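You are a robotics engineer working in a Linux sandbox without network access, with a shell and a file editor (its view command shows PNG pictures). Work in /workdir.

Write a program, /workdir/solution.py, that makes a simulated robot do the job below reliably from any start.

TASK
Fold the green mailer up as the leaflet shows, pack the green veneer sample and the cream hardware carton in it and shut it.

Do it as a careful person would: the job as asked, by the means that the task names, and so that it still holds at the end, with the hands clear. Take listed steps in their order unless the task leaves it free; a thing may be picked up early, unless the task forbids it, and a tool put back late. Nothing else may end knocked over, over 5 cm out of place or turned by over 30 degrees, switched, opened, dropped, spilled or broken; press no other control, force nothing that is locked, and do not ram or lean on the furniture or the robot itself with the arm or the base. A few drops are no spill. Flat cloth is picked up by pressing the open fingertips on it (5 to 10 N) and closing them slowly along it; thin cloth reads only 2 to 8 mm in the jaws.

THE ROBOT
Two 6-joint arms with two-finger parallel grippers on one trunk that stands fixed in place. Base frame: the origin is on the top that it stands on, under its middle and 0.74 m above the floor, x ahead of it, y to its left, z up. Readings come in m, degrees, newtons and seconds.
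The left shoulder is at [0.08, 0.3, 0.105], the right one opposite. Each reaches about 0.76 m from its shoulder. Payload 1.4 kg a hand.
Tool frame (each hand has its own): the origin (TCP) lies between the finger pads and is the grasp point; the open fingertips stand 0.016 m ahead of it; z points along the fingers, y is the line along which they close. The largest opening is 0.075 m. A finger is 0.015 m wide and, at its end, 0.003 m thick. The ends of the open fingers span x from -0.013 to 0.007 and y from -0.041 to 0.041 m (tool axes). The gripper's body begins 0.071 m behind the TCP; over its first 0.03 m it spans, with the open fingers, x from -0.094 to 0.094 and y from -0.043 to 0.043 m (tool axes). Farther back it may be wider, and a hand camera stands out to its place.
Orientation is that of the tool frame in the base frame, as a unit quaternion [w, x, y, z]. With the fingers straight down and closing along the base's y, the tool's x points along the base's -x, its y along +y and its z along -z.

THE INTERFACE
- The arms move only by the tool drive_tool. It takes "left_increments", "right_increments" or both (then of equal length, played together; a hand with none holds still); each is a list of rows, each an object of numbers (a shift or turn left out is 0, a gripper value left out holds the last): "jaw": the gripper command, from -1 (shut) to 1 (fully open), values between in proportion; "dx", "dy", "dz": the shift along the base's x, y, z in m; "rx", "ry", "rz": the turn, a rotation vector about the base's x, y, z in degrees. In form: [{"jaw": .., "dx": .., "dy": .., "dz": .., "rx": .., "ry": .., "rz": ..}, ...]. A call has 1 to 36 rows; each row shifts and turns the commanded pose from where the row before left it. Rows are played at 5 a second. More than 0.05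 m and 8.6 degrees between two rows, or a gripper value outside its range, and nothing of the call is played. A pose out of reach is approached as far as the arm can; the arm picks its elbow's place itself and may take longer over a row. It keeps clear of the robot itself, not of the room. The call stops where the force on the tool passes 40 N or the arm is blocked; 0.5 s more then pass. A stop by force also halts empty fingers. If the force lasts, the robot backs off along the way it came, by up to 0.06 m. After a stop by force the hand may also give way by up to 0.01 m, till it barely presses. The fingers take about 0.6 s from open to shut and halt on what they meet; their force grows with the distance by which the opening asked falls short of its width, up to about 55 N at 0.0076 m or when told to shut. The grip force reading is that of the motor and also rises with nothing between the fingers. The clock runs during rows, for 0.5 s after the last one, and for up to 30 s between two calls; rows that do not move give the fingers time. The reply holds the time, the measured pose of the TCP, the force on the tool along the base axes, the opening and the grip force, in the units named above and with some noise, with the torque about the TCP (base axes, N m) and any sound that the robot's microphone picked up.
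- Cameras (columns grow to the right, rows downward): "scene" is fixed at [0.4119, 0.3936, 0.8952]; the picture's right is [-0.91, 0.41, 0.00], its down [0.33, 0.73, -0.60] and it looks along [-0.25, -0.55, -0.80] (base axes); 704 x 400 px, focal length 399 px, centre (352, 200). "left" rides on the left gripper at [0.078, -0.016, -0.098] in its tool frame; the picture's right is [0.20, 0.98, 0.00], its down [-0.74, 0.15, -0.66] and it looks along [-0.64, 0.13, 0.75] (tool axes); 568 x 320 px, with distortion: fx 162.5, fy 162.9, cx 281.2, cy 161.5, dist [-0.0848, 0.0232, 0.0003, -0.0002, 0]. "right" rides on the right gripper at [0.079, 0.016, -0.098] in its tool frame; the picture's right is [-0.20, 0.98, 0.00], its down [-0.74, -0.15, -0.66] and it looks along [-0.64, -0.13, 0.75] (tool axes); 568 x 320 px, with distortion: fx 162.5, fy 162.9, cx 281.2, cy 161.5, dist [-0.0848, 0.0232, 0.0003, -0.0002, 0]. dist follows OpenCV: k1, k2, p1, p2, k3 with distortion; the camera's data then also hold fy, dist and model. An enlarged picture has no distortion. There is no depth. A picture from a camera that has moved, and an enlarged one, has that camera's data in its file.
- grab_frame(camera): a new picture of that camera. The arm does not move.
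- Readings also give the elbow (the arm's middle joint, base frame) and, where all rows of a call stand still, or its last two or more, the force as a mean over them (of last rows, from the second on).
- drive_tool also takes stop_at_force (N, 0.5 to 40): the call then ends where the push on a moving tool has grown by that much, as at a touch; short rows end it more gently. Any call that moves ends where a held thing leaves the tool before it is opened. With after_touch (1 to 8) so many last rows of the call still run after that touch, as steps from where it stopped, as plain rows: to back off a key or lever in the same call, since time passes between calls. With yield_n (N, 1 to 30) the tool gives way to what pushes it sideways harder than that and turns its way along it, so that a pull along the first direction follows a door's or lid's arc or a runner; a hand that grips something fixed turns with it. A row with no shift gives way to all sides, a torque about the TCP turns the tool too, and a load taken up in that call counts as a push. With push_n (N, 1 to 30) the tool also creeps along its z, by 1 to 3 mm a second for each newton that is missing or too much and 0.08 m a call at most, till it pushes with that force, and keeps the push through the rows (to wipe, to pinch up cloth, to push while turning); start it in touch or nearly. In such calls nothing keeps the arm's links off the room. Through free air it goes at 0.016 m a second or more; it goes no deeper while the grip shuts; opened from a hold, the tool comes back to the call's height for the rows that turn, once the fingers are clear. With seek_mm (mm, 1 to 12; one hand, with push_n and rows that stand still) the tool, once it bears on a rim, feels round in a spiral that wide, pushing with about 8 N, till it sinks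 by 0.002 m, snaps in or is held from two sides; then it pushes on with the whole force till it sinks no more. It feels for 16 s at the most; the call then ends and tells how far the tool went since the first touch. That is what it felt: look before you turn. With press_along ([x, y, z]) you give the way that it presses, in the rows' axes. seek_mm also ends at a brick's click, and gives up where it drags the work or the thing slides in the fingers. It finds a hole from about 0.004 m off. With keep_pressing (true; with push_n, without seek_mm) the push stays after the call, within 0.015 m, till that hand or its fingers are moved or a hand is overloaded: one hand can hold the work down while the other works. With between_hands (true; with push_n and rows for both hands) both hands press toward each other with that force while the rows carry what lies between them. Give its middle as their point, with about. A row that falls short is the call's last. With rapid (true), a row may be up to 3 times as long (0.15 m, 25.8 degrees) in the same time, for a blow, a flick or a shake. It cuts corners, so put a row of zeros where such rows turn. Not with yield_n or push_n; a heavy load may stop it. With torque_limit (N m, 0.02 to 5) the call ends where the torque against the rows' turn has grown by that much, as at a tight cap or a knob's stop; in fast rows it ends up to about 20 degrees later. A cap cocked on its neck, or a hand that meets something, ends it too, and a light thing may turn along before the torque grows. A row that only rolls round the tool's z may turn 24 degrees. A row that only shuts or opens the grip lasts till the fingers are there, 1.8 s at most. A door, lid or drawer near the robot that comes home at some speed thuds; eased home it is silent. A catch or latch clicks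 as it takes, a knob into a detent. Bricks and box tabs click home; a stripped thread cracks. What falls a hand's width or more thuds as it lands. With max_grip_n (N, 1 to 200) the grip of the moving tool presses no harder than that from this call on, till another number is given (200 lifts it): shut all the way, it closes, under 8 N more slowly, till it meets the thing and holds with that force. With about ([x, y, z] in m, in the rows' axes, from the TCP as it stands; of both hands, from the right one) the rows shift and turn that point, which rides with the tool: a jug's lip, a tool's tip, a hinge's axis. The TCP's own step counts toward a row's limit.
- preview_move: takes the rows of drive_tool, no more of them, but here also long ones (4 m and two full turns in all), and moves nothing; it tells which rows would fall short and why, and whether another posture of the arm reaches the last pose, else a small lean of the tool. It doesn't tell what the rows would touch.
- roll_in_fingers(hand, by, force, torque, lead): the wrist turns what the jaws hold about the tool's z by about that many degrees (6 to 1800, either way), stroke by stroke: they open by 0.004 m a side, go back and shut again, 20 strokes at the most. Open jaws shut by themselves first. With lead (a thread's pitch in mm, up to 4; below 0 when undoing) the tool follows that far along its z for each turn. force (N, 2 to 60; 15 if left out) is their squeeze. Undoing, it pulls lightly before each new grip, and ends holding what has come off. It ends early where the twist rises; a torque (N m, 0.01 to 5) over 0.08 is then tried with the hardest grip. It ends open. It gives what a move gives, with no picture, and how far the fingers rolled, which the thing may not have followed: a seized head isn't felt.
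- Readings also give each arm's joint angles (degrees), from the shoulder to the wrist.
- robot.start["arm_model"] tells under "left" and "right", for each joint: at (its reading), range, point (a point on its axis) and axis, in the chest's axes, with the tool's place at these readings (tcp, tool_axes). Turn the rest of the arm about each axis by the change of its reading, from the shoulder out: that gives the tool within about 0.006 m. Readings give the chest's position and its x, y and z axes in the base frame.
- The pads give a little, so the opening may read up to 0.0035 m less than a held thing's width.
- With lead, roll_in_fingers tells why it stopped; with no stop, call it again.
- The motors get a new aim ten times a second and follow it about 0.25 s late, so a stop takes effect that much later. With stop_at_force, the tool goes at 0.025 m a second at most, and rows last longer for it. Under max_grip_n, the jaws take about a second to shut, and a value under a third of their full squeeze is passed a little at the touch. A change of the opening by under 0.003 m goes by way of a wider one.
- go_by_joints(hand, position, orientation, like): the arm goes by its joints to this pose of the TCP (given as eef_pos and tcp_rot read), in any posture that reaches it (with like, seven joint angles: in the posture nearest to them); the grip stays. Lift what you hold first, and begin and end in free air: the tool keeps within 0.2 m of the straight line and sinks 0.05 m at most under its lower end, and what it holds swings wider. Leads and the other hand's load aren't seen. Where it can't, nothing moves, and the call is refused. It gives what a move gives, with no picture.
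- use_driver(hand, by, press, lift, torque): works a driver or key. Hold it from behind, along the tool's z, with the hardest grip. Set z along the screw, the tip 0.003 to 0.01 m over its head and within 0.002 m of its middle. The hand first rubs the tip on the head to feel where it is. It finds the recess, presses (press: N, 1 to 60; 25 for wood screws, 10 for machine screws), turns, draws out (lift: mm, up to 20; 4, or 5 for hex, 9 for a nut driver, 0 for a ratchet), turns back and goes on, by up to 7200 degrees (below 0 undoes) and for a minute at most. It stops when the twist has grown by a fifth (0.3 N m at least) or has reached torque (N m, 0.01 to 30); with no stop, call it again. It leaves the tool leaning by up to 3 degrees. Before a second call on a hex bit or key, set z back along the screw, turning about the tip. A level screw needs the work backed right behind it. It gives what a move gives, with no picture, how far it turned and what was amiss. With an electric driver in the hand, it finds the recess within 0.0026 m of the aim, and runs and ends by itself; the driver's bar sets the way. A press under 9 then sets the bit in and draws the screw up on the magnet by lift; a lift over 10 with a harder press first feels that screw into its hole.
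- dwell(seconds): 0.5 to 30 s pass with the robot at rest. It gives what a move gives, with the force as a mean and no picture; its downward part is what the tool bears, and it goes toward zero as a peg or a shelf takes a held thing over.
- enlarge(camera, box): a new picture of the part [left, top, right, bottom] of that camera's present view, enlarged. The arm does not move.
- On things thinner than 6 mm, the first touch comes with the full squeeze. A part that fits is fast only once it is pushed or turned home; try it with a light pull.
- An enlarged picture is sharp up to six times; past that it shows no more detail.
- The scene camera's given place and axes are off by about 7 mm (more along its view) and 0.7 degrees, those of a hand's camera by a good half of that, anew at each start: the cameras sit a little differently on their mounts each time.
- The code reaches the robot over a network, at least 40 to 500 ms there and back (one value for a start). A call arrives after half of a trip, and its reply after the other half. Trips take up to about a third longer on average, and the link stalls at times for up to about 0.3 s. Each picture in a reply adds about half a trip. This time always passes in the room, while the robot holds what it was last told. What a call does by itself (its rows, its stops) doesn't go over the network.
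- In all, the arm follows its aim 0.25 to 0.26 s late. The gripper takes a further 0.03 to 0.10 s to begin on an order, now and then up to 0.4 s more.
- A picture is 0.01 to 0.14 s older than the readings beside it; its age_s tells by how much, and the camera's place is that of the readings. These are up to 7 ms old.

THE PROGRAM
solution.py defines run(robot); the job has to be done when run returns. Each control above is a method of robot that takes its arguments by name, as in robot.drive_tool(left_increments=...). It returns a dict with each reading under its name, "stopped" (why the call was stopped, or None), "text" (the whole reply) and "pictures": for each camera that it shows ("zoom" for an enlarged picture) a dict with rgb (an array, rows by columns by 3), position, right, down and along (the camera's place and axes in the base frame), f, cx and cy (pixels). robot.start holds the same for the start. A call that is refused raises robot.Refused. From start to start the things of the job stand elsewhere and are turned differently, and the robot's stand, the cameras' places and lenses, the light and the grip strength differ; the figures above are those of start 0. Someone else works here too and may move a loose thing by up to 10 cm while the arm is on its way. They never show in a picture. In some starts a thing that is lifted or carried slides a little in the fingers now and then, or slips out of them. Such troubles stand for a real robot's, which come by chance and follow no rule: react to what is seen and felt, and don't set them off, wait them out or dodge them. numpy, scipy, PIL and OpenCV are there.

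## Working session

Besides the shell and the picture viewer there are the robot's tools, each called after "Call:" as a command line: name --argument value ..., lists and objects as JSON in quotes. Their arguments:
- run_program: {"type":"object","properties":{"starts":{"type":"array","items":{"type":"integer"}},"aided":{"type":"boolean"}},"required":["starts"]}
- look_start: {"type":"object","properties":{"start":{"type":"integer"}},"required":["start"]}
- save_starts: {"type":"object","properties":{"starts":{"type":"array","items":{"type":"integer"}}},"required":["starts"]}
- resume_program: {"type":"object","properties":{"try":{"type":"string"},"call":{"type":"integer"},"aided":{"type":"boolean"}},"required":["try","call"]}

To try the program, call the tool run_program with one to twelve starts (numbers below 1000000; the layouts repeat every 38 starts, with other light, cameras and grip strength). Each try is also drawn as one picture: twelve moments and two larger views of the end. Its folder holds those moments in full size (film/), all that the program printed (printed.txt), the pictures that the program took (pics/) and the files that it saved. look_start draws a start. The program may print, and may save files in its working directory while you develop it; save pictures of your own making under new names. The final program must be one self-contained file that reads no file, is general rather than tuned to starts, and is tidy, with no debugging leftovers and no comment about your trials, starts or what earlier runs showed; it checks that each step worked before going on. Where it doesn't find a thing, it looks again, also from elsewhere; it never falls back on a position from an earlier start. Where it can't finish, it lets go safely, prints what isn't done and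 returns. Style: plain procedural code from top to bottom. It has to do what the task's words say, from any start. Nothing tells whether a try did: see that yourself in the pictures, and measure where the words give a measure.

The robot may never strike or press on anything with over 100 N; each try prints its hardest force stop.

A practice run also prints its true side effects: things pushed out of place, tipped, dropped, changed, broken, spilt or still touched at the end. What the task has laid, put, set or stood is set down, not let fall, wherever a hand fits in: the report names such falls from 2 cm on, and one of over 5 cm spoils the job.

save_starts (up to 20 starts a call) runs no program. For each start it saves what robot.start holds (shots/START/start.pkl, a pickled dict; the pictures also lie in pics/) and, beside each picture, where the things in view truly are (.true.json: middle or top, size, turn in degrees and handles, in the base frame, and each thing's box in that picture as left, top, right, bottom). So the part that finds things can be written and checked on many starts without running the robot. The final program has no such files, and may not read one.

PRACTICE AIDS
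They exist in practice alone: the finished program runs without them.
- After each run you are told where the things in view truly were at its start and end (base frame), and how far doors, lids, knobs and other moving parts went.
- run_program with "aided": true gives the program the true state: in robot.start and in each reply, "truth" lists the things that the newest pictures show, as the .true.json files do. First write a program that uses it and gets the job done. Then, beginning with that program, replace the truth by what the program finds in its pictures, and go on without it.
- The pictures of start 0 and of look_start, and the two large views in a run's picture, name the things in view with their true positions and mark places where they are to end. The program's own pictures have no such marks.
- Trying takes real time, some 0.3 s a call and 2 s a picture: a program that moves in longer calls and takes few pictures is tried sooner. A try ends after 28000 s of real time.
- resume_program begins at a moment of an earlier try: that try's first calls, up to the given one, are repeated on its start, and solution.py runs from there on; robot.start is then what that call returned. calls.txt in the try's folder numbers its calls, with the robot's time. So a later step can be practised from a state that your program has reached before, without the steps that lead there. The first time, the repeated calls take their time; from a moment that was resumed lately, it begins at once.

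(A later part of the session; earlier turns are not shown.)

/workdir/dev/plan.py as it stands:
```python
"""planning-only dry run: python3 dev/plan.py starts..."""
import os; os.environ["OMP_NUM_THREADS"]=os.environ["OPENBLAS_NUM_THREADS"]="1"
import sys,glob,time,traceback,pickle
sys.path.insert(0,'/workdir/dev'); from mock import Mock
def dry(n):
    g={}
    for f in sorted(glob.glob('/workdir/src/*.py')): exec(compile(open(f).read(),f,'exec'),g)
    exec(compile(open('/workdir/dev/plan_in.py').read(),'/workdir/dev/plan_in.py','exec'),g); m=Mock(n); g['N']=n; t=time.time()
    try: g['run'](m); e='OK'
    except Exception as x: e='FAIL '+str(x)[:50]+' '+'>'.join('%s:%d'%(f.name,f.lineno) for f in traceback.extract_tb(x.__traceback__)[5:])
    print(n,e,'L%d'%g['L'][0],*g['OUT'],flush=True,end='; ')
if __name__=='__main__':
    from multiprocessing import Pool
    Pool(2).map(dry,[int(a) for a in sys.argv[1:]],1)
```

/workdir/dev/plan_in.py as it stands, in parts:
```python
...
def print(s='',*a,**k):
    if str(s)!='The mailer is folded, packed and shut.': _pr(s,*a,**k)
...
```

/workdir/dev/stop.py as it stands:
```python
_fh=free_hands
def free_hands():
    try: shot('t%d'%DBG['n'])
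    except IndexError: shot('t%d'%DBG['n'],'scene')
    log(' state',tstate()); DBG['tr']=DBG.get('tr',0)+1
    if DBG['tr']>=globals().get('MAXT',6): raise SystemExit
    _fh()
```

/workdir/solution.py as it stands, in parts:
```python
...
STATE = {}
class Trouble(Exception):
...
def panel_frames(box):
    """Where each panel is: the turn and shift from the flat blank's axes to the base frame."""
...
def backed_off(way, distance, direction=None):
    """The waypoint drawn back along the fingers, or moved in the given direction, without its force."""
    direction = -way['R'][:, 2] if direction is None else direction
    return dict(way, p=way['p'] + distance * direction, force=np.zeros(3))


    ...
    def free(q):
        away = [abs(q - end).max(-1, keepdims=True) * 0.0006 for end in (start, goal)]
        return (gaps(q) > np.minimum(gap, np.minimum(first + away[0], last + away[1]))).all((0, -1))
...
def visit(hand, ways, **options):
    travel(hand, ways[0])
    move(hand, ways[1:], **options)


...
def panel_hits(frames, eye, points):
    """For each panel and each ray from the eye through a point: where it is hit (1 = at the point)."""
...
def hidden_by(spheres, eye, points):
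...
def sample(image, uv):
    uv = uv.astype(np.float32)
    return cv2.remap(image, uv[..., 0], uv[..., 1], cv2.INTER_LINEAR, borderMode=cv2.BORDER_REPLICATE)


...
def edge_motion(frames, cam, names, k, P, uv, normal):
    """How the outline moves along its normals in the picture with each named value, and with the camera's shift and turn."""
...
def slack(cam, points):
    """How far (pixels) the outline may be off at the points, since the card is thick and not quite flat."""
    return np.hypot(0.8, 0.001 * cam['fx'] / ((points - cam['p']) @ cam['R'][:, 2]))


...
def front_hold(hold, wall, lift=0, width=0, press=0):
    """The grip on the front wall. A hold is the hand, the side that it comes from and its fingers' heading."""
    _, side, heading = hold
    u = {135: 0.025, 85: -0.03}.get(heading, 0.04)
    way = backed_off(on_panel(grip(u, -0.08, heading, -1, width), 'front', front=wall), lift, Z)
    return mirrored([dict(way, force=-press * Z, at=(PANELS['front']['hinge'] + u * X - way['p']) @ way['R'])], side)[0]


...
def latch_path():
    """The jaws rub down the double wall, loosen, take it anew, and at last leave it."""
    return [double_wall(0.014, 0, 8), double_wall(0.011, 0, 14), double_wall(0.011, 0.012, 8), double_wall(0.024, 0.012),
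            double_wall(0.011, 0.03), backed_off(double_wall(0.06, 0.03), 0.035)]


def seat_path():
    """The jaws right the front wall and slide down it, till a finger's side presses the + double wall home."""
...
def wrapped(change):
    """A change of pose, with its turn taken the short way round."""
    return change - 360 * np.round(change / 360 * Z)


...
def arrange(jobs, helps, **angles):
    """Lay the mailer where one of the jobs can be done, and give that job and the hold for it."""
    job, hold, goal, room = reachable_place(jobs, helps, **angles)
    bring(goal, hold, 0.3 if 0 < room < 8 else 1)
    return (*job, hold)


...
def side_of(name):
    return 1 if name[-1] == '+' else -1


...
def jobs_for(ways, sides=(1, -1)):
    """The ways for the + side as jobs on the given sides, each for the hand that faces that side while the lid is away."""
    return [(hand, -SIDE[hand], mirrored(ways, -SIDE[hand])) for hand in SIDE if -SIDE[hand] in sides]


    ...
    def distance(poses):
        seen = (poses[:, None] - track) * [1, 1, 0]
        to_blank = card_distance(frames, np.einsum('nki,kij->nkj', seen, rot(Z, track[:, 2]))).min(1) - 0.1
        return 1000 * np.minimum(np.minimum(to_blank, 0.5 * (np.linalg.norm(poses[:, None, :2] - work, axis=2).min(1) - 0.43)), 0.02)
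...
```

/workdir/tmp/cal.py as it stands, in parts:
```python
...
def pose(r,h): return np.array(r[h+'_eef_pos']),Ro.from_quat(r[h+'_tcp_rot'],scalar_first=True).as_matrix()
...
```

```bash
cd /workdir; cat tmp/dry1; pgrep -af plan.py; wc -l solution.py; awk 'length>140{print NR": "$0}' solution.py
```

```text
6 OK L61 plac:l4(29,-45,-69)-85 plac:l3(29,-40,-60)-85 plac:l4(28,-45,-72)-85 orde:r5(26,-10,-90)125 orde:r7(32,-18,-108)125 firs:r7(32,-18,-108)125 firs:r7(32,-18,-108)125; 37 OK L64 plac:l4(26,-44,-75)-85 drag3(4,-4) plac:l4(26,-44,-75)-85 plac:l4(28,-45,-72)-85 orde:r7(23,-4,-78)100 flap:r7(23,-4,-78)100 orde:r7(32,-18,-108)125 firs:r7(32,-18,-108)125 firs:r7(32,-18,-108)125 drag16(2,0); 11 OK L58 plac:l4(29,-41,-66)-85 drag17(-10,-14) drag3(2,-10) plac:l4(28,-44,-72)-85 plac:l4(29,-44,-69)-85 orde:r8(30,-17,-108)125 firs:r8(30,-17,-108)125 firs:r8(30,-17,-108)125; 25 OK L61 plac:r6(29,44,-108)-85 drag3(6,12) plac:r5(26,43,-105)-85 plac:r5(27,44,-105)-85 orde:l4(34,31,-45)135; 2363 solution.py
900:             across, within = (np.minimum(np.linalg.norm(sample(image, uv) - sample(image, inside), axis=2), 0.25) for uv in (outside, deeper))
992:     """One finger presses beside the front wall's hinge, the more so with a bias; the other nips its edge, and the hand tips over and back."""
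1050:     return [dict(backed_off(press, 0.09, Z), pace=0.03), dict(backed_off(press, 0.018, Z), pace=0.02), backed_off(press, 0.002, Z), press, press]
1241:         (lid, tuck, 38, 0), (lid + 4, 80, 38, 1.5), (56, 95, 38, 2.5), (55, 106, 38, 3.3), (56, 114, 38, 4), (61, 114, 38, 4), (68, 110, 38, 3.5, -1))]
1436:     distance, heading, tilt, roll, aside = STATE['chance'].uniform([farthest / 2 + 0.01, 0, 0, 0, -30], [farthest, 360, steepest, 360, 30], (6000, 5)).T
1455:     J = np.hstack(edge_motion(frames, cam, list(free), *outline)) * np.r_[list(free.values()), cam['sigma']] / slack(cam, outline[1])[:, None]
1606:     return sharp & within & ~hidden_by(cam['robot'], cam['p'], points) & (panel_hits(panel_frames(STATE['box']), cam['p'], points) > 1).all(0)
1795:     visit(hand, [backed_off(first, 0.04), backed_off(first, 0.008), dict(first, pace=0.004), dict(first, force=pull), dict(last, force=pull),
2007:     hand, side, _, hold = arrange(jobs_for(path + latch_path() + seat_path(), [side_of(name)]), lambda hold, side: [front_hold(hold, 88, press=10)])
2107:     return [backed_off(shut, over, Z), backed_off(down, 0.01, Z), dict(down, pace=0.005), down, loose, loose, backed_off(loose, over - floor, Z)]
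2209:     merit, best, choice = distance(spots) - 20 * np.linalg.norm(wrapped(spots - pose) * [1, 1, 0.001], axis=1), distance(pose[None])[0] + 15, None
2351:                  items={}, load={}, sightings=[], pinches=[], mishaps=[], folded=[], packed=[], clicks=0, hold=None, worker=None, chance=np.random.default_rng(0))
```

```bash
cd /workdir; cp solution.py tmp/sol_before_tidy.py; python3 - <<'E'
import glob,re
reps=[
("            across, within = (np.minimum(np.linalg.norm(sample(image, uv) - sample(image, inside), axis=2), 0.25) for uv in (outside, deeper))",
 "            across, within = (np.minimum(np.linalg.norm(sample(image, uv) - sample(image, inside), axis=2), 0.25)\n                              for uv in (outside, deeper))"),
('''    """One finger presses beside the front wall's hinge, the more so with a bias; the other nips its edge, and the hand tips over and back."""''',
 '''    """One finger presses beside the front wall's hinge, the more so with a bias; the other nips its edge,\n    and the hand tips over and back."""'''),
("    return [dict(backed_off(press, 0.09, Z), pace=0.03), dict(backed_off(press, 0.018, Z), pace=0.02), backed_off(press, 0.002, Z), press, press]",
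 "    return [dict(backed_off(press, 0.09, Z), pace=0.03), dict(backed_off(press, 0.018, Z), pace=0.02),\n            backed_off(press, 0.002, Z), press, press]"),
("        (lid, tuck, 38, 0), (lid + 4, 80, 38, 1.5), (56, 95, 38, 2.5), (55, 106, 38, 3.3), (56, 114, 38, 4), (61, 114, 38, 4), (68, 110, 38, 3.5, -1))]",
 "        (lid, tuck, 38, 0), (lid + 4, 80, 38, 1.5), (56, 95, 38, 2.5), (55, 106, 38, 3.3), (56, 114, 38, 4),\n        (61, 114, 38, 4), (68, 110, 38, 3.5, -1))]"),
("    distance, heading, tilt, roll, aside = STATE['chance'].uniform([farthest / 2 + 0.01, 0, 0, 0, -30], [farthest, 360, steepest, 360, 30], (6000, 5)).T",
 "    distance, heading, tilt, roll, aside = STATE['chance'].uniform([farthest / 2 + 0.01, 0, 0, 0, -30],\n                                                                   [farthest, 360, steepest, 360, 30], (6000, 5)).T"),
("    J = np.hstack(edge_motion(frames, cam, list(free), *outline)) * np.r_[list(free.values()), cam['sigma']] / slack(cam, outline[1])[:, None]",
 "    J = (np.hstack(edge_motion(frames, cam, list(free), *outline)) * np.r_[list(free.values()), cam['sigma']]\n         / slack(cam, outline[1])[:, None])"),
("    return sharp & within & ~hidden_by(cam['robot'], cam['p'], points) & (panel_hits(panel_frames(STATE['box']), cam['p'], points) > 1).all(0)",
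 "    return (sharp & within & ~hidden_by(cam['robot'], cam['p'], points)\n            & (panel_hits(panel_frames(STATE['box']), cam['p'], points) > 1).all(0))"),
("    visit(hand, [backed_off(first, 0.04), backed_off(first, 0.008), dict(first, pace=0.004), dict(first, force=pull), dict(last, force=pull),",
 "    visit(hand, [backed_off(first, 0.04), backed_off(first, 0.008), dict(first, pace=0.004),\n                 dict(first, force=pull), dict(last, force=pull),"),
("    hand, side, _, hold = arrange(jobs_for(path + latch_path() + seat_path(), [side_of(name)]), lambda hold, side: [front_hold(hold, 88, press=10)])",
 "    hand, side, _, hold = arrange(jobs_for(path + latch_path() + seat_path(), [side_of(name)]),\n                                  lambda hold, side: [front_hold(hold, 88, press=10)])"),
("    return [backed_off(shut, over, Z), backed_off(down, 0.01, Z), dict(down, pace=0.005), down, loose, loose, backed_off(loose, over - floor, Z)]",
 "    return [backed_off(shut, over, Z), backed_off(down, 0.01, Z), dict(down, pace=0.005), down, loose, loose,\n            backed_off(loose, over - floor, Z)]"),
("    merit, best, choice = distance(spots) - 20 * np.linalg.norm(wrapped(spots - pose) * [1, 1, 0.001], axis=1), distance(pose[None])[0] + 15, None",
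 "    merit, best, choice = (distance(spots) - 20 * np.linalg.norm(wrapped(spots - pose) * [1, 1, 0.001], axis=1),\n                           distance(pose[None])[0] + 15, None)"),
("                 items={}, load={}, sightings=[], pinches=[], mishaps=[], folded=[], packed=[], clicks=0, hold=None, worker=None, chance=np.random.default_rng(0))",
 "                 items={}, load={}, sightings=[], pinches=[], mishaps=[], folded=[], packed=[], clicks=0, hold=None,\n                 worker=None, chance=np.random.default_rng(0))"),
]
files=sorted(glob.glob('src/*'))
for a,b in reps:
    n=0
    for f in files:
        t=open(f).read()
        if a in t:
            n+=t.count(a); open(f,'w').write(t.replace(a,b))
    if n!=1: print('!!',n,a[:60])
E
./mk; python3 - <<'E'
import ast
def strip(p):
    t=ast.parse(open(p).read())
    for n in ast.walk(t):
        if isinstance(n,(ast.FunctionDef,ast.Module)) and n.body and isinstance(n.body[0],ast.Expr) and isinstance(getattr(n.body[0],'value',None),ast.Constant): n.body[0].value.value=''
    return ast.dump(t)
print('same code:',strip('solution.py')==strip('tmp/sol_before_tidy.py'))
E
awk 'length>140{print NR}' solution.py; sed -n '2290,2380p' solution.py
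```

```text
same code: True
        hand = nearer_hand(box_pose())
        if not attempt(look, *unsure, 'front', 'back', hand=hand):
            rest(hand)
            look(*unsure, 'front', 'back', hand=OTHER[hand])
    return done


def fold(action, name, least=None, tries=6):
    """Repeat the action till the named panel is seen to stand at the least angle or more, or else till it is felt to be folded."""
    STATE.update(retry=0, mishaps=[])
    while STATE['box'][name] < least if least else name not in STATE['folded']:
        if STATE['retry'] == tries:
            raise Trouble('the %s panel is not folded' % name)
        if not try_step(action, name, name, *['tuck'] * (name == 'lid')) and 'ear' in name:
            STATE['box'][name] = min(STATE['box'][name], least / 2)
        STATE['retry'] += 1
    STATE['mishaps'] = []


def pack(name):
    """Put the item in till it is seen to lie in the mailer."""
    for _ in range(7):
        STATE['carried'] = None
        try_step(put_in, name)
        for hand in (STATE['worker'], OTHER[STATE['worker']], STATE['worker']) * (STATE['carried'] == name):
            attempt(see_packed, name, hand)
            if name in STATE['packed']:
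                return
            attempt(rest, hand)
    raise Trouble('the %s is not packed' % name)


def do_job():
    find_mailer()
    for name in ITEMS:
        attempt(locate, name)
    items, STATE['items'] = STATE['items'], {}
    track, STATE['items'] = np.linspace(box_pose(), back_wall_place()[3], 9), items
    for name in ITEMS:
        any(attempt(put_aside, name, track) for _ in range(4))
    fold(raise_front_wall, 'front', 56, 18)
    any(try_step(lay_between_arms, 'front', 'front') for _ in range(3))
    STATE['places'].append(box_pose())
    for hand in SIDE:
        rest(OTHER[hand])
        attempt(calibrate, hand, 4)
    fold(raise_back_wall, 'back', 20)
    fold(overfold_back_wall, 'back', 51)
    first, second = '+-' if STATE['worker'] == 'right' else '-+'
    for name in ('front ear' + first, 'back ear' + first, 'front ear' + second, 'back ear' + second):
        fold(fold_ear, name, 45)
    for tag in in_order(flap_job, second):
        fold(raise_flap, 'outer' + tag, 40)
    first, second = in_order(first_wall_job, STATE['bent wings'])
    fold(roll_first_wall, 'outer' + first)
    if second in STATE['bent wings']:
        any(try_step(straighten_wing, 'wing' + second) for _ in range(3))
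    fold(roll_second_wall, 'outer' + second)
    for tag in (second, first):
        any(try_step(seat_wall, 'outer' + tag) for _ in range(3))
    for name in ITEMS:
        pack(name)
    for tag in (first, second):
        fold(fold_wing, 'wing' + tag)
    fold(lay_lid, 'lid', 38)
    fold(shut_lid, 'lid', 80)
    for hand in SIDE:
        rest(hand)


def run(robot):
    STATE.update(robot=robot, reading=robot.start, error=dict.fromkeys(SIDE, ERROR_GUESS), command={}, way={}, mount={}, rest={},
                 items={}, load={}, sightings=[], pinches=[], mishaps=[], folded=[], packed=[], clicks=0, hold=None,
                 worker=None, chance=np.random.default_rng(0))
    STATE.update({'last seen': {}, 'bent wings': set()})
    try:
        stand_still()
        do_job()
        print('The mailer is folded, packed and shut.')
    except (Trouble, robot.Refused) as trouble:
        undone = ['folded up'] * (len(STATE['folded']) < 2) + ['packed'] * (len(STATE['packed']) < 2) + ['shut']
        print('Stopped because %s: the mailer is not %s.' % (trouble, ' or '.join(undone)))
        with suppress(Trouble, robot.Refused):
            free_hands()
            for hand in SIDE:
                rest(hand)
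```

```bash
cd /workdir; diff -r tmp/src_093 src | head -330
```

```text
diff -r tmp/src_093/2_box.py src/2_box.py
119c119,120
<     return np.minimum(ball_gap(with_radii(corners, radii), upper), (np.linalg.norm(beyond, axis=-1) - radii).min(-1))
---
>     camera = ball_gap(with_radii(corners[..., -2:-1, :], [0.007]), upper)
>     return np.min([camera, ball_gap(with_radii(corners, radii), upper), (np.linalg.norm(beyond, axis=-1) - radii).min(-1)], 0)
diff -r tmp/src_093/3_move.py src/3_move.py
2a3,5
> DEEPEST = 0.102
> 
> 
58,61c61,63
<     torques = joint_torques(places, axes, p + (R @ at[..., None])[..., 0], force)
<     past = (MOTOR_GIVE + LINK_GIVE) * torques
<     depth = (np.radians(past) * torques).sum(-1, keepdims=True) / np.maximum(np.linalg.norm(force, axis=-1, keepdims=True), 0.1)
<     return q + past * 0.105 / np.maximum(depth, 0.105)
---
>     past = (MOTOR_GIVE + LINK_GIVE) * joint_torques(places, axes, p + (R @ at[..., None])[..., 0], force)
>     shift = (np.radians(past)[..., None] * np.cross(axes, p[..., None, :] - places)).sum(-2)
>     return q + past * DEEPEST / np.maximum(np.linalg.norm(shift, axis=-1, keepdims=True), DEEPEST)
204c206
<     rng = np.random.default_rng(0)
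---
>     rng = np.random.default_rng(len(STATE['mishaps']))
diff -r tmp/src_093/4b_find.py src/4b_find.py
48c48
< def find_leaflet(cam, blank):
---
> def find_leaflet(cams, blank):
55,56c55,59
<     off_blank = 1 - cv2.dilate(silhouette(cam, lying_at(blank, FLAT)), np.ones((7, 7)))
<     score = green_pattern(cam, on_board(drawings), on_board(paper), np.median(greenness(cam['rgb'])) + 0.055, off_blank)
---
>     patterns = [green_pattern(cam, on_board(drawings), on_board(paper), np.median(greenness(cam['rgb'])) + 0.055,
>                               1 - cv2.dilate(silhouette(cam, lying_at(blank, FLAT)), np.ones((7, 7)))) for cam in cams]
> 
>     def score(poses):
>         return sum(pattern(poses) for pattern in patterns) + 0.1 * cos(poses[:, 2] - blank[2])
59c62,64
<     return best_pose(score, poses.reshape(-1, 3), (0.015, 0.015, 6))
---
>     pose, best = best_pose(score, poses.reshape(-1, 3), (0.015, 0.015, 6))
>     near = pose + lattice(*[np.arange(-8, 9)] * 3) * [0.006, 0.006, 2.5]
>     return np.average(near, 0, np.exp((score(near) - best) / (0.04 * best)))
71c76,77
<             across, within = (np.minimum(np.linalg.norm(sample(image, uv) - sample(image, inside), axis=2), 0.25) for uv in (outside, deeper))
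---
>             across, within = (np.minimum(np.linalg.norm(sample(image, uv) - sample(image, inside), axis=2), 0.25)
>                               for uv in (outside, deeper))
74c80
<     turned = STATE['leaflet'] + lattice([0], [0], np.arange(-16, 16, 0.5))
---
>     turned = STATE['leaflet'] + lattice([0], [0], np.arange(-16, 16, 0.4) * (1.3 if STATE['sightings'] else 1))
diff -r tmp/src_093/5_folds.py src/5_folds.py
9c9,10
<     """One finger presses beside the front wall's hinge, the more so with a bias; the other nips its edge, and the hand tips over and back."""
---
>     """One finger presses beside the front wall's hinge, the more so with a bias; the other nips its edge,
>     and the hand tips over and back."""
67c68,69
<     return [dict(backed_off(press, 0.09, Z), pace=0.03), dict(backed_off(press, 0.018, Z), pace=0.02), backed_off(press, 0.002, Z), press, press]
---
>     return [dict(backed_off(press, 0.09, Z), pace=0.03), dict(backed_off(press, 0.018, Z), pace=0.02),
>             backed_off(press, 0.002, Z), press, press]
258c260,261
<         (lid, tuck, 38, 0), (lid + 4, 80, 38, 1.5), (56, 95, 38, 2.5), (55, 106, 38, 3.3), (56, 114, 38, 4), (61, 114, 38, 4), (68, 110, 38, 3.5, -1))]
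---
>         (lid, tuck, 38, 0), (lid + 4, 80, 38, 1.5), (56, 95, 38, 2.5), (55, 106, 38, 3.3), (56, 114, 38, 4),
>         (61, 114, 38, 4), (68, 110, 38, 3.5, -1))]
diff -r tmp/src_093/6_plan.py src/6_plan.py
68a69
>     effort += 1.5 * sum(pose_distance(poses, pose) < 0.035 for pose in STATE['mishaps'])
134c135
<     start, rng = box_pose(), np.random.default_rng(0)
---
>     start, rng = box_pose(), np.random.default_rng(len(STATE['mishaps']))
diff -r tmp/src_093/7_look.py src/7_look.py
6,7c6,9
<     toward_wall = seen_from('table', arm_balls(hand, q, OPEN)[..., :3])[1].max(-1)
<     merit = np.minimum(arm_room(hand, q, OPEN), 0.03) - 0.02 * np.maximum(toward_wall - 0.52, 0) - 0.003 * (q[:, 1] < -40)
---
>     arm = arm_balls(hand, q, OPEN)[..., :3]
>     toward_wall = np.maximum(seen_from('table', arm)[1], seen_from('leaflet', arm)[1] + 0.44).max(-1)
>     caution = 0.02 if STATE['sightings'] else 0.3
>     merit = np.minimum(arm_room(hand, q, OPEN), 0.03) - caution * np.maximum(toward_wall - 0.52, 0) - 0.003 * (q[:, 1] < -40)
21c23,24
<     distance, heading, tilt, roll, aside = STATE['chance'].uniform([farthest / 2 + 0.01, 0, 0, 0, -30], [farthest, 360, steepest, 360, 30], (6000, 5)).T
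---
>     distance, heading, tilt, roll, aside = STATE['chance'].uniform([farthest / 2 + 0.01, 0, 0, 0, -30],
>                                                                    [farthest, 360, steepest, 360, 30], (6000, 5)).T
40c43,44
<     J = np.hstack(edge_motion(frames, cam, list(free), *outline)) * np.r_[list(free.values()), cam['sigma']] / slack(cam, outline[1])[:, None]
---
>     J = (np.hstack(edge_motion(frames, cam, list(free), *outline)) * np.r_[list(free.values()), cam['sigma']]
>          / slack(cam, outline[1])[:, None])
150,151c154,157
<     """Find the table's edge in these pictures and in the hands', and rest postures that keep clear of the room."""
<     STATE['table'] = find_table(cams + [hand_camera(view) for view, *_ in STATE['sightings']])
---
>     """Find the leaflet and the table's edge in the scene's pictures and in the hands', and rest postures that keep clear of the room."""
>     views = [hand_camera(view) for view, *_ in STATE['sightings']]
>     STATE['leaflet'] = find_leaflet(cams + (views or [STATE['camera'][hand] for hand in SIDE]), box_pose())
>     STATE['table'] = find_table(cams + views)
159c165
<     blanks, leaflets = [], []
---
>     blanks = []
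164,165c170
<         leaflets.append(find_leaflet(cam, seen))
<         STATE.update(box=lying_at(seen, FLAT), leaflet=max(leaflets, key=lambda found: found[1])[0], places=[seen])
---
>         STATE.update(box=lying_at(seen, FLAT), places=[seen])
176c181
<         rest(hand)
---
>         any(attempt(rest, hand) for _ in range(2))
182,184c187
<     cams = [dict(view, p=fitted['p'], R=fitted['R']) for view in (cam, STATE['camera']['scene'])]
<     STATE['leaflet'] = max((find_leaflet(view, box_pose()) for view in cams), key=lambda found: found[1])[0]
<     survey(cams)
---
>     survey([dict(view, p=fitted['p'], R=fitted['R']) for view in (cam, STATE['camera']['scene'])])
192c195,196
<     return sharp & within & ~hidden_by(cam['robot'], cam['p'], points) & (panel_hits(panel_frames(STATE['box']), cam['p'], points) > 1).all(0)
---
>     return (sharp & within & ~hidden_by(cam['robot'], cam['p'], points)
>             & (panel_hits(panel_frames(STATE['box']), cam['p'], points) > 1).all(0))
diff -r tmp/src_093/8_steps.py src/8_steps.py
30,31c30,33
<         if STATE['box']['front'] < 42:
<             raise_front_wall('front')
---
>         path, lower = hold_path(hold, easy_wall()), hold_path(hold, 57)
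>         can_stoop = room_at(hold[0], lower[:3], box_pose()[None])[0] > 1
>         if STATE['box']['front'] < (42 if can_stoop else 48):
>             attempt(raise_front_wall, 'front')
34,35c36
<         path, lower = hold_path(hold, easy_wall()), hold_path(hold, 57)
<         if STATE['box']['front'] < 54 and room_at(hold[0], lower[:3], box_pose()[None])[0] > 1:
---
>         if STATE['box']['front'] < 54 and can_stoop:
125c126,127
<     visit(hand, [backed_off(first, 0.04), backed_off(first, 0.008), dict(first, pace=0.004), dict(first, force=pull), dict(last, force=pull),
---
>     visit(hand, [backed_off(first, 0.04), backed_off(first, 0.008), dict(first, pace=0.004),
>                  dict(first, force=pull), dict(last, force=pull),
337c339,340
<     hand, side, _, hold = arrange(jobs_for(path + latch_path() + seat_path(), [side_of(name)]), lambda hold, side: [front_hold(hold, 88, press=10)])
---
>     hand, side, _, hold = arrange(jobs_for(path + latch_path() + seat_path(), [side_of(name)]),
>                                   lambda hold, side: [front_hold(hold, 88, press=10)])
375c378,381
<     hand, _, ways, hold = arrange(jobs_for(wing_path(), [side_of(name)]), lambda hold, side: [front_hold(hold, 88, press=10)])
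---
>     """Fold the wing onto the lid; each new try aims a little differently."""
>     aim = np.array([(0, 0, 0), (-2, 6, 0), (-5, 11, 0), (4, 8, 0), (-6, 0, 0), (3, -5, 0)][STATE['retry']]) / 1000
>     path = placed(wing_path(), np.eye(3), aim)
>     hand, _, ways, hold = arrange(jobs_for(path, [side_of(name)]), lambda hold, side: [front_hold(hold, 88, press=10)])
diff -r tmp/src_093/8b_items.py src/8b_items.py
17c17,18
<     return [backed_off(shut, over, Z), backed_off(down, 0.01, Z), dict(down, pace=0.005), down, loose, loose, backed_off(loose, over - floor, Z)]
---
>     return [backed_off(shut, over, Z), backed_off(down, 0.01, Z), dict(down, pace=0.005), down, loose, loose,
>             backed_off(loose, over - floor, Z)]
119c120,121
<     merit, best, choice = distance(spots) - 20 * np.linalg.norm(wrapped(spots - pose) * [1, 1, 0.001], axis=1), distance(pose[None])[0] + 15, None
---
>     merit, best, choice = (distance(spots) - 20 * np.linalg.norm(wrapped(spots - pose) * [1, 1, 0.001], axis=1),
>                            distance(pose[None])[0] + 15, None)
diff -r tmp/src_093/9_run.py src/9_run.py
28a29
>         STATE['mishaps'].append(box_pose())
44c45
< def fold(action, name, least=None, tries=5):
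---
> def fold(action, name, least=None, tries=6):
45a47
>     STATE.update(retry=0, mishaps=[])
47c49
<         if not tries:
---
>         if STATE['retry'] == tries:
49,50c51,54
<         tries -= 1
<         try_step(action, name, name, *['tuck'] * (name == 'lid'))
---
>         if not try_step(action, name, name, *['tuck'] * (name == 'lid')) and 'ear' in name:
>             STATE['box'][name] = min(STATE['box'][name], least / 2)
>         STATE['retry'] += 1
>     STATE['mishaps'] = []
106c110,111
<                  items={}, load={}, sightings=[], pinches=[], folded=[], packed=[], clicks=0, hold=None, worker=None, chance=np.random.default_rng(0))
---
>                  items={}, load={}, sightings=[], pinches=[], mishaps=[], folded=[], packed=[], clicks=0, hold=None,
>                  worker=None, chance=np.random.default_rng(0))
```

```bash
cd /workdir; cp solution.py tmp/clean_094.py; rm -rf tmp/src_094; cp -r src tmp/src_094; cat tmp/x.py; ./mk dev/real.py dev/stop.py tmp/x.py; python3 -c "import ast;ast.parse(open('solution.py').read())"; wc -l solution.py; free -g; df -h /workdir | tail -1
```

```text
MAXT=25
2477 solution.py
               total        used        free      shared  buff/cache   available
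Mem:               3           0           3           0           0           3
Swap:              0           0           0
/dev/vda        252G   15G   67G  18% /
```

Call:
run_program --starts '[312,313,314,315,316,317,318,319,320,321,322,323]'

```text
start 312: the program ran to its end; ended at 1128 s after 475 calls; force stops 0; side effects: none; picture: runs/094_start312/film.png
truly, at the start (base frame, m): green mailer middle [0.231, -0.314, 0.002], turned 92.0 degrees; green veneer sample middle [0.041, -0.616, 0.008], turned -70.0 degrees; green mailer inside top [0.227, -0.314, 0.003], turned 92.0 degrees; cream hardware carton middle [0.122, 0.172, 0.009], turned -130.0 degrees; green mailer front wall middle [0.318, -0.311, 0.002], turned to 0.0 degrees (shut 90.0, open 0.0); green mailer right front ear middle [0.313, -0.192, 0.002], turned to -0.0 degrees (shut 90.0, open 0.0); green mailer left front ear middle [0.32, -0.431, 0.002], turned to -0.0 degrees (shut 90.0, open 0.0); green mailer right outer wall middle [0.228, -0.185, 0.002], turned to -0.0 degrees (shut 90.0, open 0.0); green mailer left outer wall middle [0.235, -0.443, 0.002], turned to -0.0 degrees (shut 90.0, open 0.0); green mailer right wall top middle [0.227, -0.151, 0.002], turned to 0.0 degrees (shut 90.0, open 0.0); green mailer left wall top middle [0.236, -0.477, 0.002], turned to 0.0 degrees (shut 90.0, open 0.0); green mailer right inner wall middle [0.226, -0.118, 0.002], turned to 0.0 degrees (shut 90.0, open 0.0); green mailer back wall middle [0.144, -0.316, 0.002], turned to -0.0 degrees (shut 90.0, open 0.0); green mailer left inner wall middle [0.237, -0.51, 0.002], turned to 0.0 degrees (shut 90.0, open 0.0); green mailer right back ear middle [0.142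, -0.197, 0.002], turned to 0.0 degrees (shut 90.0, open 0.0); green mailer left back ear middle [0.149, -0.436, 0.002], turned to 0.0 degrees (shut 90.0, open 0.0)
truly, at the end (base frame, m): green mailer middle [0.252, -0.005, 0.002], turned -84.0 degrees; green veneer sample middle [0.25, -0.004, 0.011], turned 97.0 degrees; cream hardware carton middle [0.251, -0.008, 0.028], turned -84.0 degrees; green mailer left wall top middle [0.242, 0.09, 0.063], turned to 90.5 degrees (shut 90.0, open 0.0); green mailer left outer wall middle [0.241, 0.093, 0.032], turned to 89.6 degrees (shut 90.0, open 0.0); green mailer left back ear middle [0.273, 0.093, 0.03], turned to 89.5 degrees (shut 90.0, open 0.0); green mailer left inner wall middle [0.242, 0.086, 0.032], turned to 88.8 degrees (shut 90.0, open 0.0); green mailer left lid wing middle [0.244, 0.081, 0.038], turned to 92.0 degrees (shut 90.0, open 0.0); green mailer right wall top middle [0.263, -0.099, 0.062], turned to 93.3 degrees (shut 90.0, open 0.0); green mailer lid middle [0.253, -0.005, 0.06], turned to 91.6 degrees (shut 90.0, open 0.0); green mailer right outer wall middle [0.263, -0.103, 0.032], turned to 89.6 degrees (shut 90.0, open 0.0); green mailer right inner wall middle [0.263, -0.095, 0.032], turned to 86.1 degrees (shut 90.0, open 0.0); green mailer right lid wing middle [0.263, -0.09, 0.038], turned to 91.8 degrees (shut 90.0, open 0.0); green mailer back wall middle [0.308, 0.002, 0.032], turned to 90.8 degrees (shut 90.0, open 0.0); green mailer right back ear middle [0.294, -0.096, 0.03], turned to 89.5 degrees (shut 90.0, open 0.0); green mailer tuck flap middle [0.199, -0.011, 0.031], turned to 88.0 degrees (shut 90.0, open 0.0)
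truly, parts that move: green mailer front wall turns from 90 (shut) to 0 (open) degrees: 0 at the start, 0 to 91.2 on the way, 89.5 at the end; green mailer right front ear turns from 90 (shut) to 0 (open) degrees: -0 at the start, -0.9 to 89.5 on the way, 89.5 at the end; green mailer left front ear turns from 90 (shut) to 0 (open) degrees: -0 at the start, -0 to 91.4 on the way, 89.5 at the end; green mailer right outer wall turns from 90 (shut) to 0 (open) degrees: -0 at the start, -0 to 89.9 on the way, 89.6 at the end; green mailer left outer wall turns from 90 (shut) to 0 (open) degrees: -0 at the start, -0 to 90.6 on the way, 89.6 at the end; green mailer right wall top turns from 90 (shut) to 0 (open) degrees: 0 at the start, -0.1 to 94.6 on the way, 93.3 at the end; green mailer left wall top turns from 90 (shut) to 0 (open) degrees: 0 at the start, -0.1 to 98.4 on the way, 90.5 at the end; green mailer right inner wall turns from 90 (shut) to 0 (open) degrees: 0 at the start, -0.1 to 107.9 on the way, 86.1 at the end
Seat wall: a move was cut short.
The mailer is folded, packed and shut.

start 313: the program ran to its end; ended at 1265 s after 472 calls; force stops 0; side effects: none; picture: runs/094_start313/film.png
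truly, at the start (base frame, m): green mailer middle [0.23, -0.164, 0.002], turned -157.0 degrees; green veneer sample middle [0.022, -0.559, 0.008], turned 25.0 degrees; green mailer inside top [0.232, -0.168, 0.003], turned -157.0 degrees; cream hardware carton middle [0.233, 0.091, 0.009], turned 161.0 degrees; green mailer left lid wing middle [0.399, -0.281, 0.002], turned to 0.0 degrees (shut 90.0, open 0.0); green mailer left back ear middle [0.374, -0.196, 0.002], turned to 0.0 degrees (shut 90.0, open 0.0); green mailer lid middle [0.298, -0.323, 0.002], turned to -0.0 degrees (shut 90.0, open 0.0); green mailer tuck flap middle [0.33, -0.398, 0.002], turned to -0.0 degrees (shut 90.0, open 0.0); green mailer back wall middle [0.264, -0.244, 0.002], turned to -0.0 degrees (shut 90.0, open 0.0); green mailer left outer wall middle [0.349, -0.114, 0.002], turned to -0.0 degrees (shut 90.0, open 0.0); green mailer left wall top middle [0.38, -0.1, 0.002], turned to -0.0 degrees (shut 90.0, open 0.0); green mailer left inner wall middle [0.411, -0.087, 0.002], turned to -0.0 degrees (shut 90.0, open 0.0); green mailer right lid wing middle [0.197, -0.366, 0.002], turned to 0.0 degrees (shut 90.0, open 0.0); green mailer right back ear middle [0.153, -0.29, 0.002], turned to 0.0 degrees (shut 90.0, open 0.0); green mailer left front ear middle [0.307, -0.038, 0.002], turned to -0.0 degrees (shut 90.0, open 0.0); green mailer front wall middle [0.196, -0.084, 0.002], turned to 0.0 degrees (shut 90.0, open 0.0)
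truly, at the end (base frame, m): green mailer right wall top middle [0.259, -0.155, 0.062], turned to 91.6 degrees (shut 90.0, open 0.0); green mailer right outer wall middle [0.258, -0.159, 0.032], turned to 89.6 degrees (shut 90.0, open 0.0); green mailer right inner wall middle [0.26, -0.152, 0.032], turned to 87.7 degrees (shut 90.0, open 0.0); green mailer right lid wing middle [0.262, -0.146, 0.038], turned to 93.2 degrees (shut 90.0, open 0.0); green mailer lid middle [0.285, -0.064, 0.06], turned to 91.4 degrees (shut 90.0, open 0.0); green mailer back wall middle [0.339, -0.079, 0.032], turned to 91.0 degrees (shut 90.0, open 0.0); green mailer tuck flap middle [0.233, -0.049, 0.031], turned to 88.1 degrees (shut 90.0, open 0.0); green mailer front wall middle [0.23, -0.048, 0.032], turned to 89.3 degrees (shut 90.0, open 0.0); green mailer left wall top middle [0.31, 0.028, 0.062], turned to 91.9 degrees (shut 90.0, open 0.0); leaflet middle [-0.169, -0.2, 0.133], turned 90.0 degrees
truly, parts that move: green mailer left lid wing turns from 90 (shut) to 0 (open) degrees: 0 at the start, 0 to 172 on the way, 92.4 at the end; green mailer left back ear turns from 90 (shut) to 0 (open) degrees: 0 at the start, 0 to 94.1 on the way, 89.5 at the end; green mailer lid turns from 90 (shut) to 0 (open) degrees: -0 at the start, -0.6 to 91.5 on the way, 91.4 at the end; green mailer tuck flap turns from 90 (shut) to 0 (open) degrees: -0 at the start, -1.3 to 119 on the way, 88.1 at the end; green mailer back wall turns from 90 (shut) to 0 (open) degrees: -0 at the start, -0.2 to 91.3 on the way, 91 at the end; green mailer left outer wall turns from 90 (shut) to 0 (open) degrees: -0 at the start, -0 to 91 on the way, 89.6 at the end; green mailer left wall top turns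 from 90 (shut) to 0 (open) degrees: -0 at the start, -0.1 to 97.7 on the way, 91.9 at the end; green mailer left inner wall turns from 90 (shut) to 0 (open) degrees: -0 at the start, -0 to 107.8 on the way, 87.4 at the end
The mailer is folded, packed and shut.

start 314: the program ran to its end; ended at 1168 s after 446 calls; force stops 0; side effects: none; picture: runs/094_start314/film.png
truly, at the start (base frame, m): green mailer middle [0.251, -0.143, 0.002], turned 79.0 degrees; green veneer sample middle [0.121, -0.561, 0.008], turned -66.0 degrees; green mailer inside top [0.247, -0.142, 0.003], turned 79.0 degrees; cream hardware carton middle [0.072, 0.109, 0.009], turned 37.0 degrees; green mailer left front ear middle [0.312, -0.277, 0.002], turned to -0.0 degrees (shut 90.0, open 0.0); green mailer front wall middle [0.336, -0.159, 0.002], turned to 0.0 degrees (shut 90.0, open 0.0); green mailer left outer wall middle [0.226, -0.269, 0.002], turned to -0.0 degrees (shut 90.0, open 0.0); green mailer left wall top middle [0.22, -0.303, 0.002], turned to 0.0 degrees (shut 90.0, open 0.0); green mailer left inner wall middle [0.214, -0.335, 0.002], turned to 0.0 degrees (shut 90.0, open 0.0); green mailer right front ear middle [0.358, -0.041, 0.002], turned to -0.0 degrees (shut 90.0, open 0.0); green mailer left back ear middle [0.144, -0.244, 0.002], turned to 0.0 degrees (shut 90.0, open 0.0); green mailer right inner wall middle [0.288, 0.05, 0.002], turned to 0.0 degrees (shut 90.0, open 0.0); green mailer back wall middle [0.165, -0.126, 0.002], turned to -0.0 degrees (shut 90.0, open 0.0); green mailer right wall top middle [0.282, 0.017, 0.002], turned to 0.0 degrees (shut 90.0, open 0.0); green mailer right outer wall middle [0.276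, -0.016, 0.002], turned to -0.0 degrees (shut 90.0, open 0.0); green mailer left lid wing middle [0.06, -0.217, 0.002], turned to 0.0 degrees (shut 90.0, open 0.0)
truly, at the end (base frame, m): green mailer middle [0.253, 0.017, 0.002], turned -104.0 degrees; green mailer left wall top middle [0.276, 0.11, 0.062], turned to 93.6 degrees (shut 90.0, open 0.0); green mailer left front ear middle [0.245, 0.117, 0.031], turned to 89.5 degrees (shut 90.0, open 0.0); green mailer left outer wall middle [0.277, 0.113, 0.032], turned to 89.6 degrees (shut 90.0, open 0.0); green mailer left inner wall middle [0.275, 0.106, 0.032], turned to 85.7 degrees (shut 90.0, open 0.0); green mailer left lid wing middle [0.274, 0.101, 0.038], turned to 91.9 degrees (shut 90.0, open 0.0); green mailer right wall top middle [0.23, -0.075, 0.062], turned to 92.3 degrees (shut 90.0, open 0.0); green mailer right outer wall middle [0.229, -0.078, 0.032], turned to 89.6 degrees (shut 90.0, open 0.0); green mailer right inner wall middle [0.231, -0.071, 0.032], turned to 87.0 degrees (shut 90.0, open 0.0); green mailer right lid wing middle [0.233, -0.066, 0.038], turned to 92.5 degrees (shut 90.0, open 0.0); green mailer front wall middle [0.198, 0.031, 0.032], turned to 89.1 degrees (shut 90.0, open 0.0); green mailer tuck flap middle [0.201, 0.03, 0.031], turned to 88.3 degrees (shut 90.0, open 0.0); green mailer lid middle [0.253, 0.017, 0.06], turned to 91.3 degrees (shut 90.0, open 0.0)
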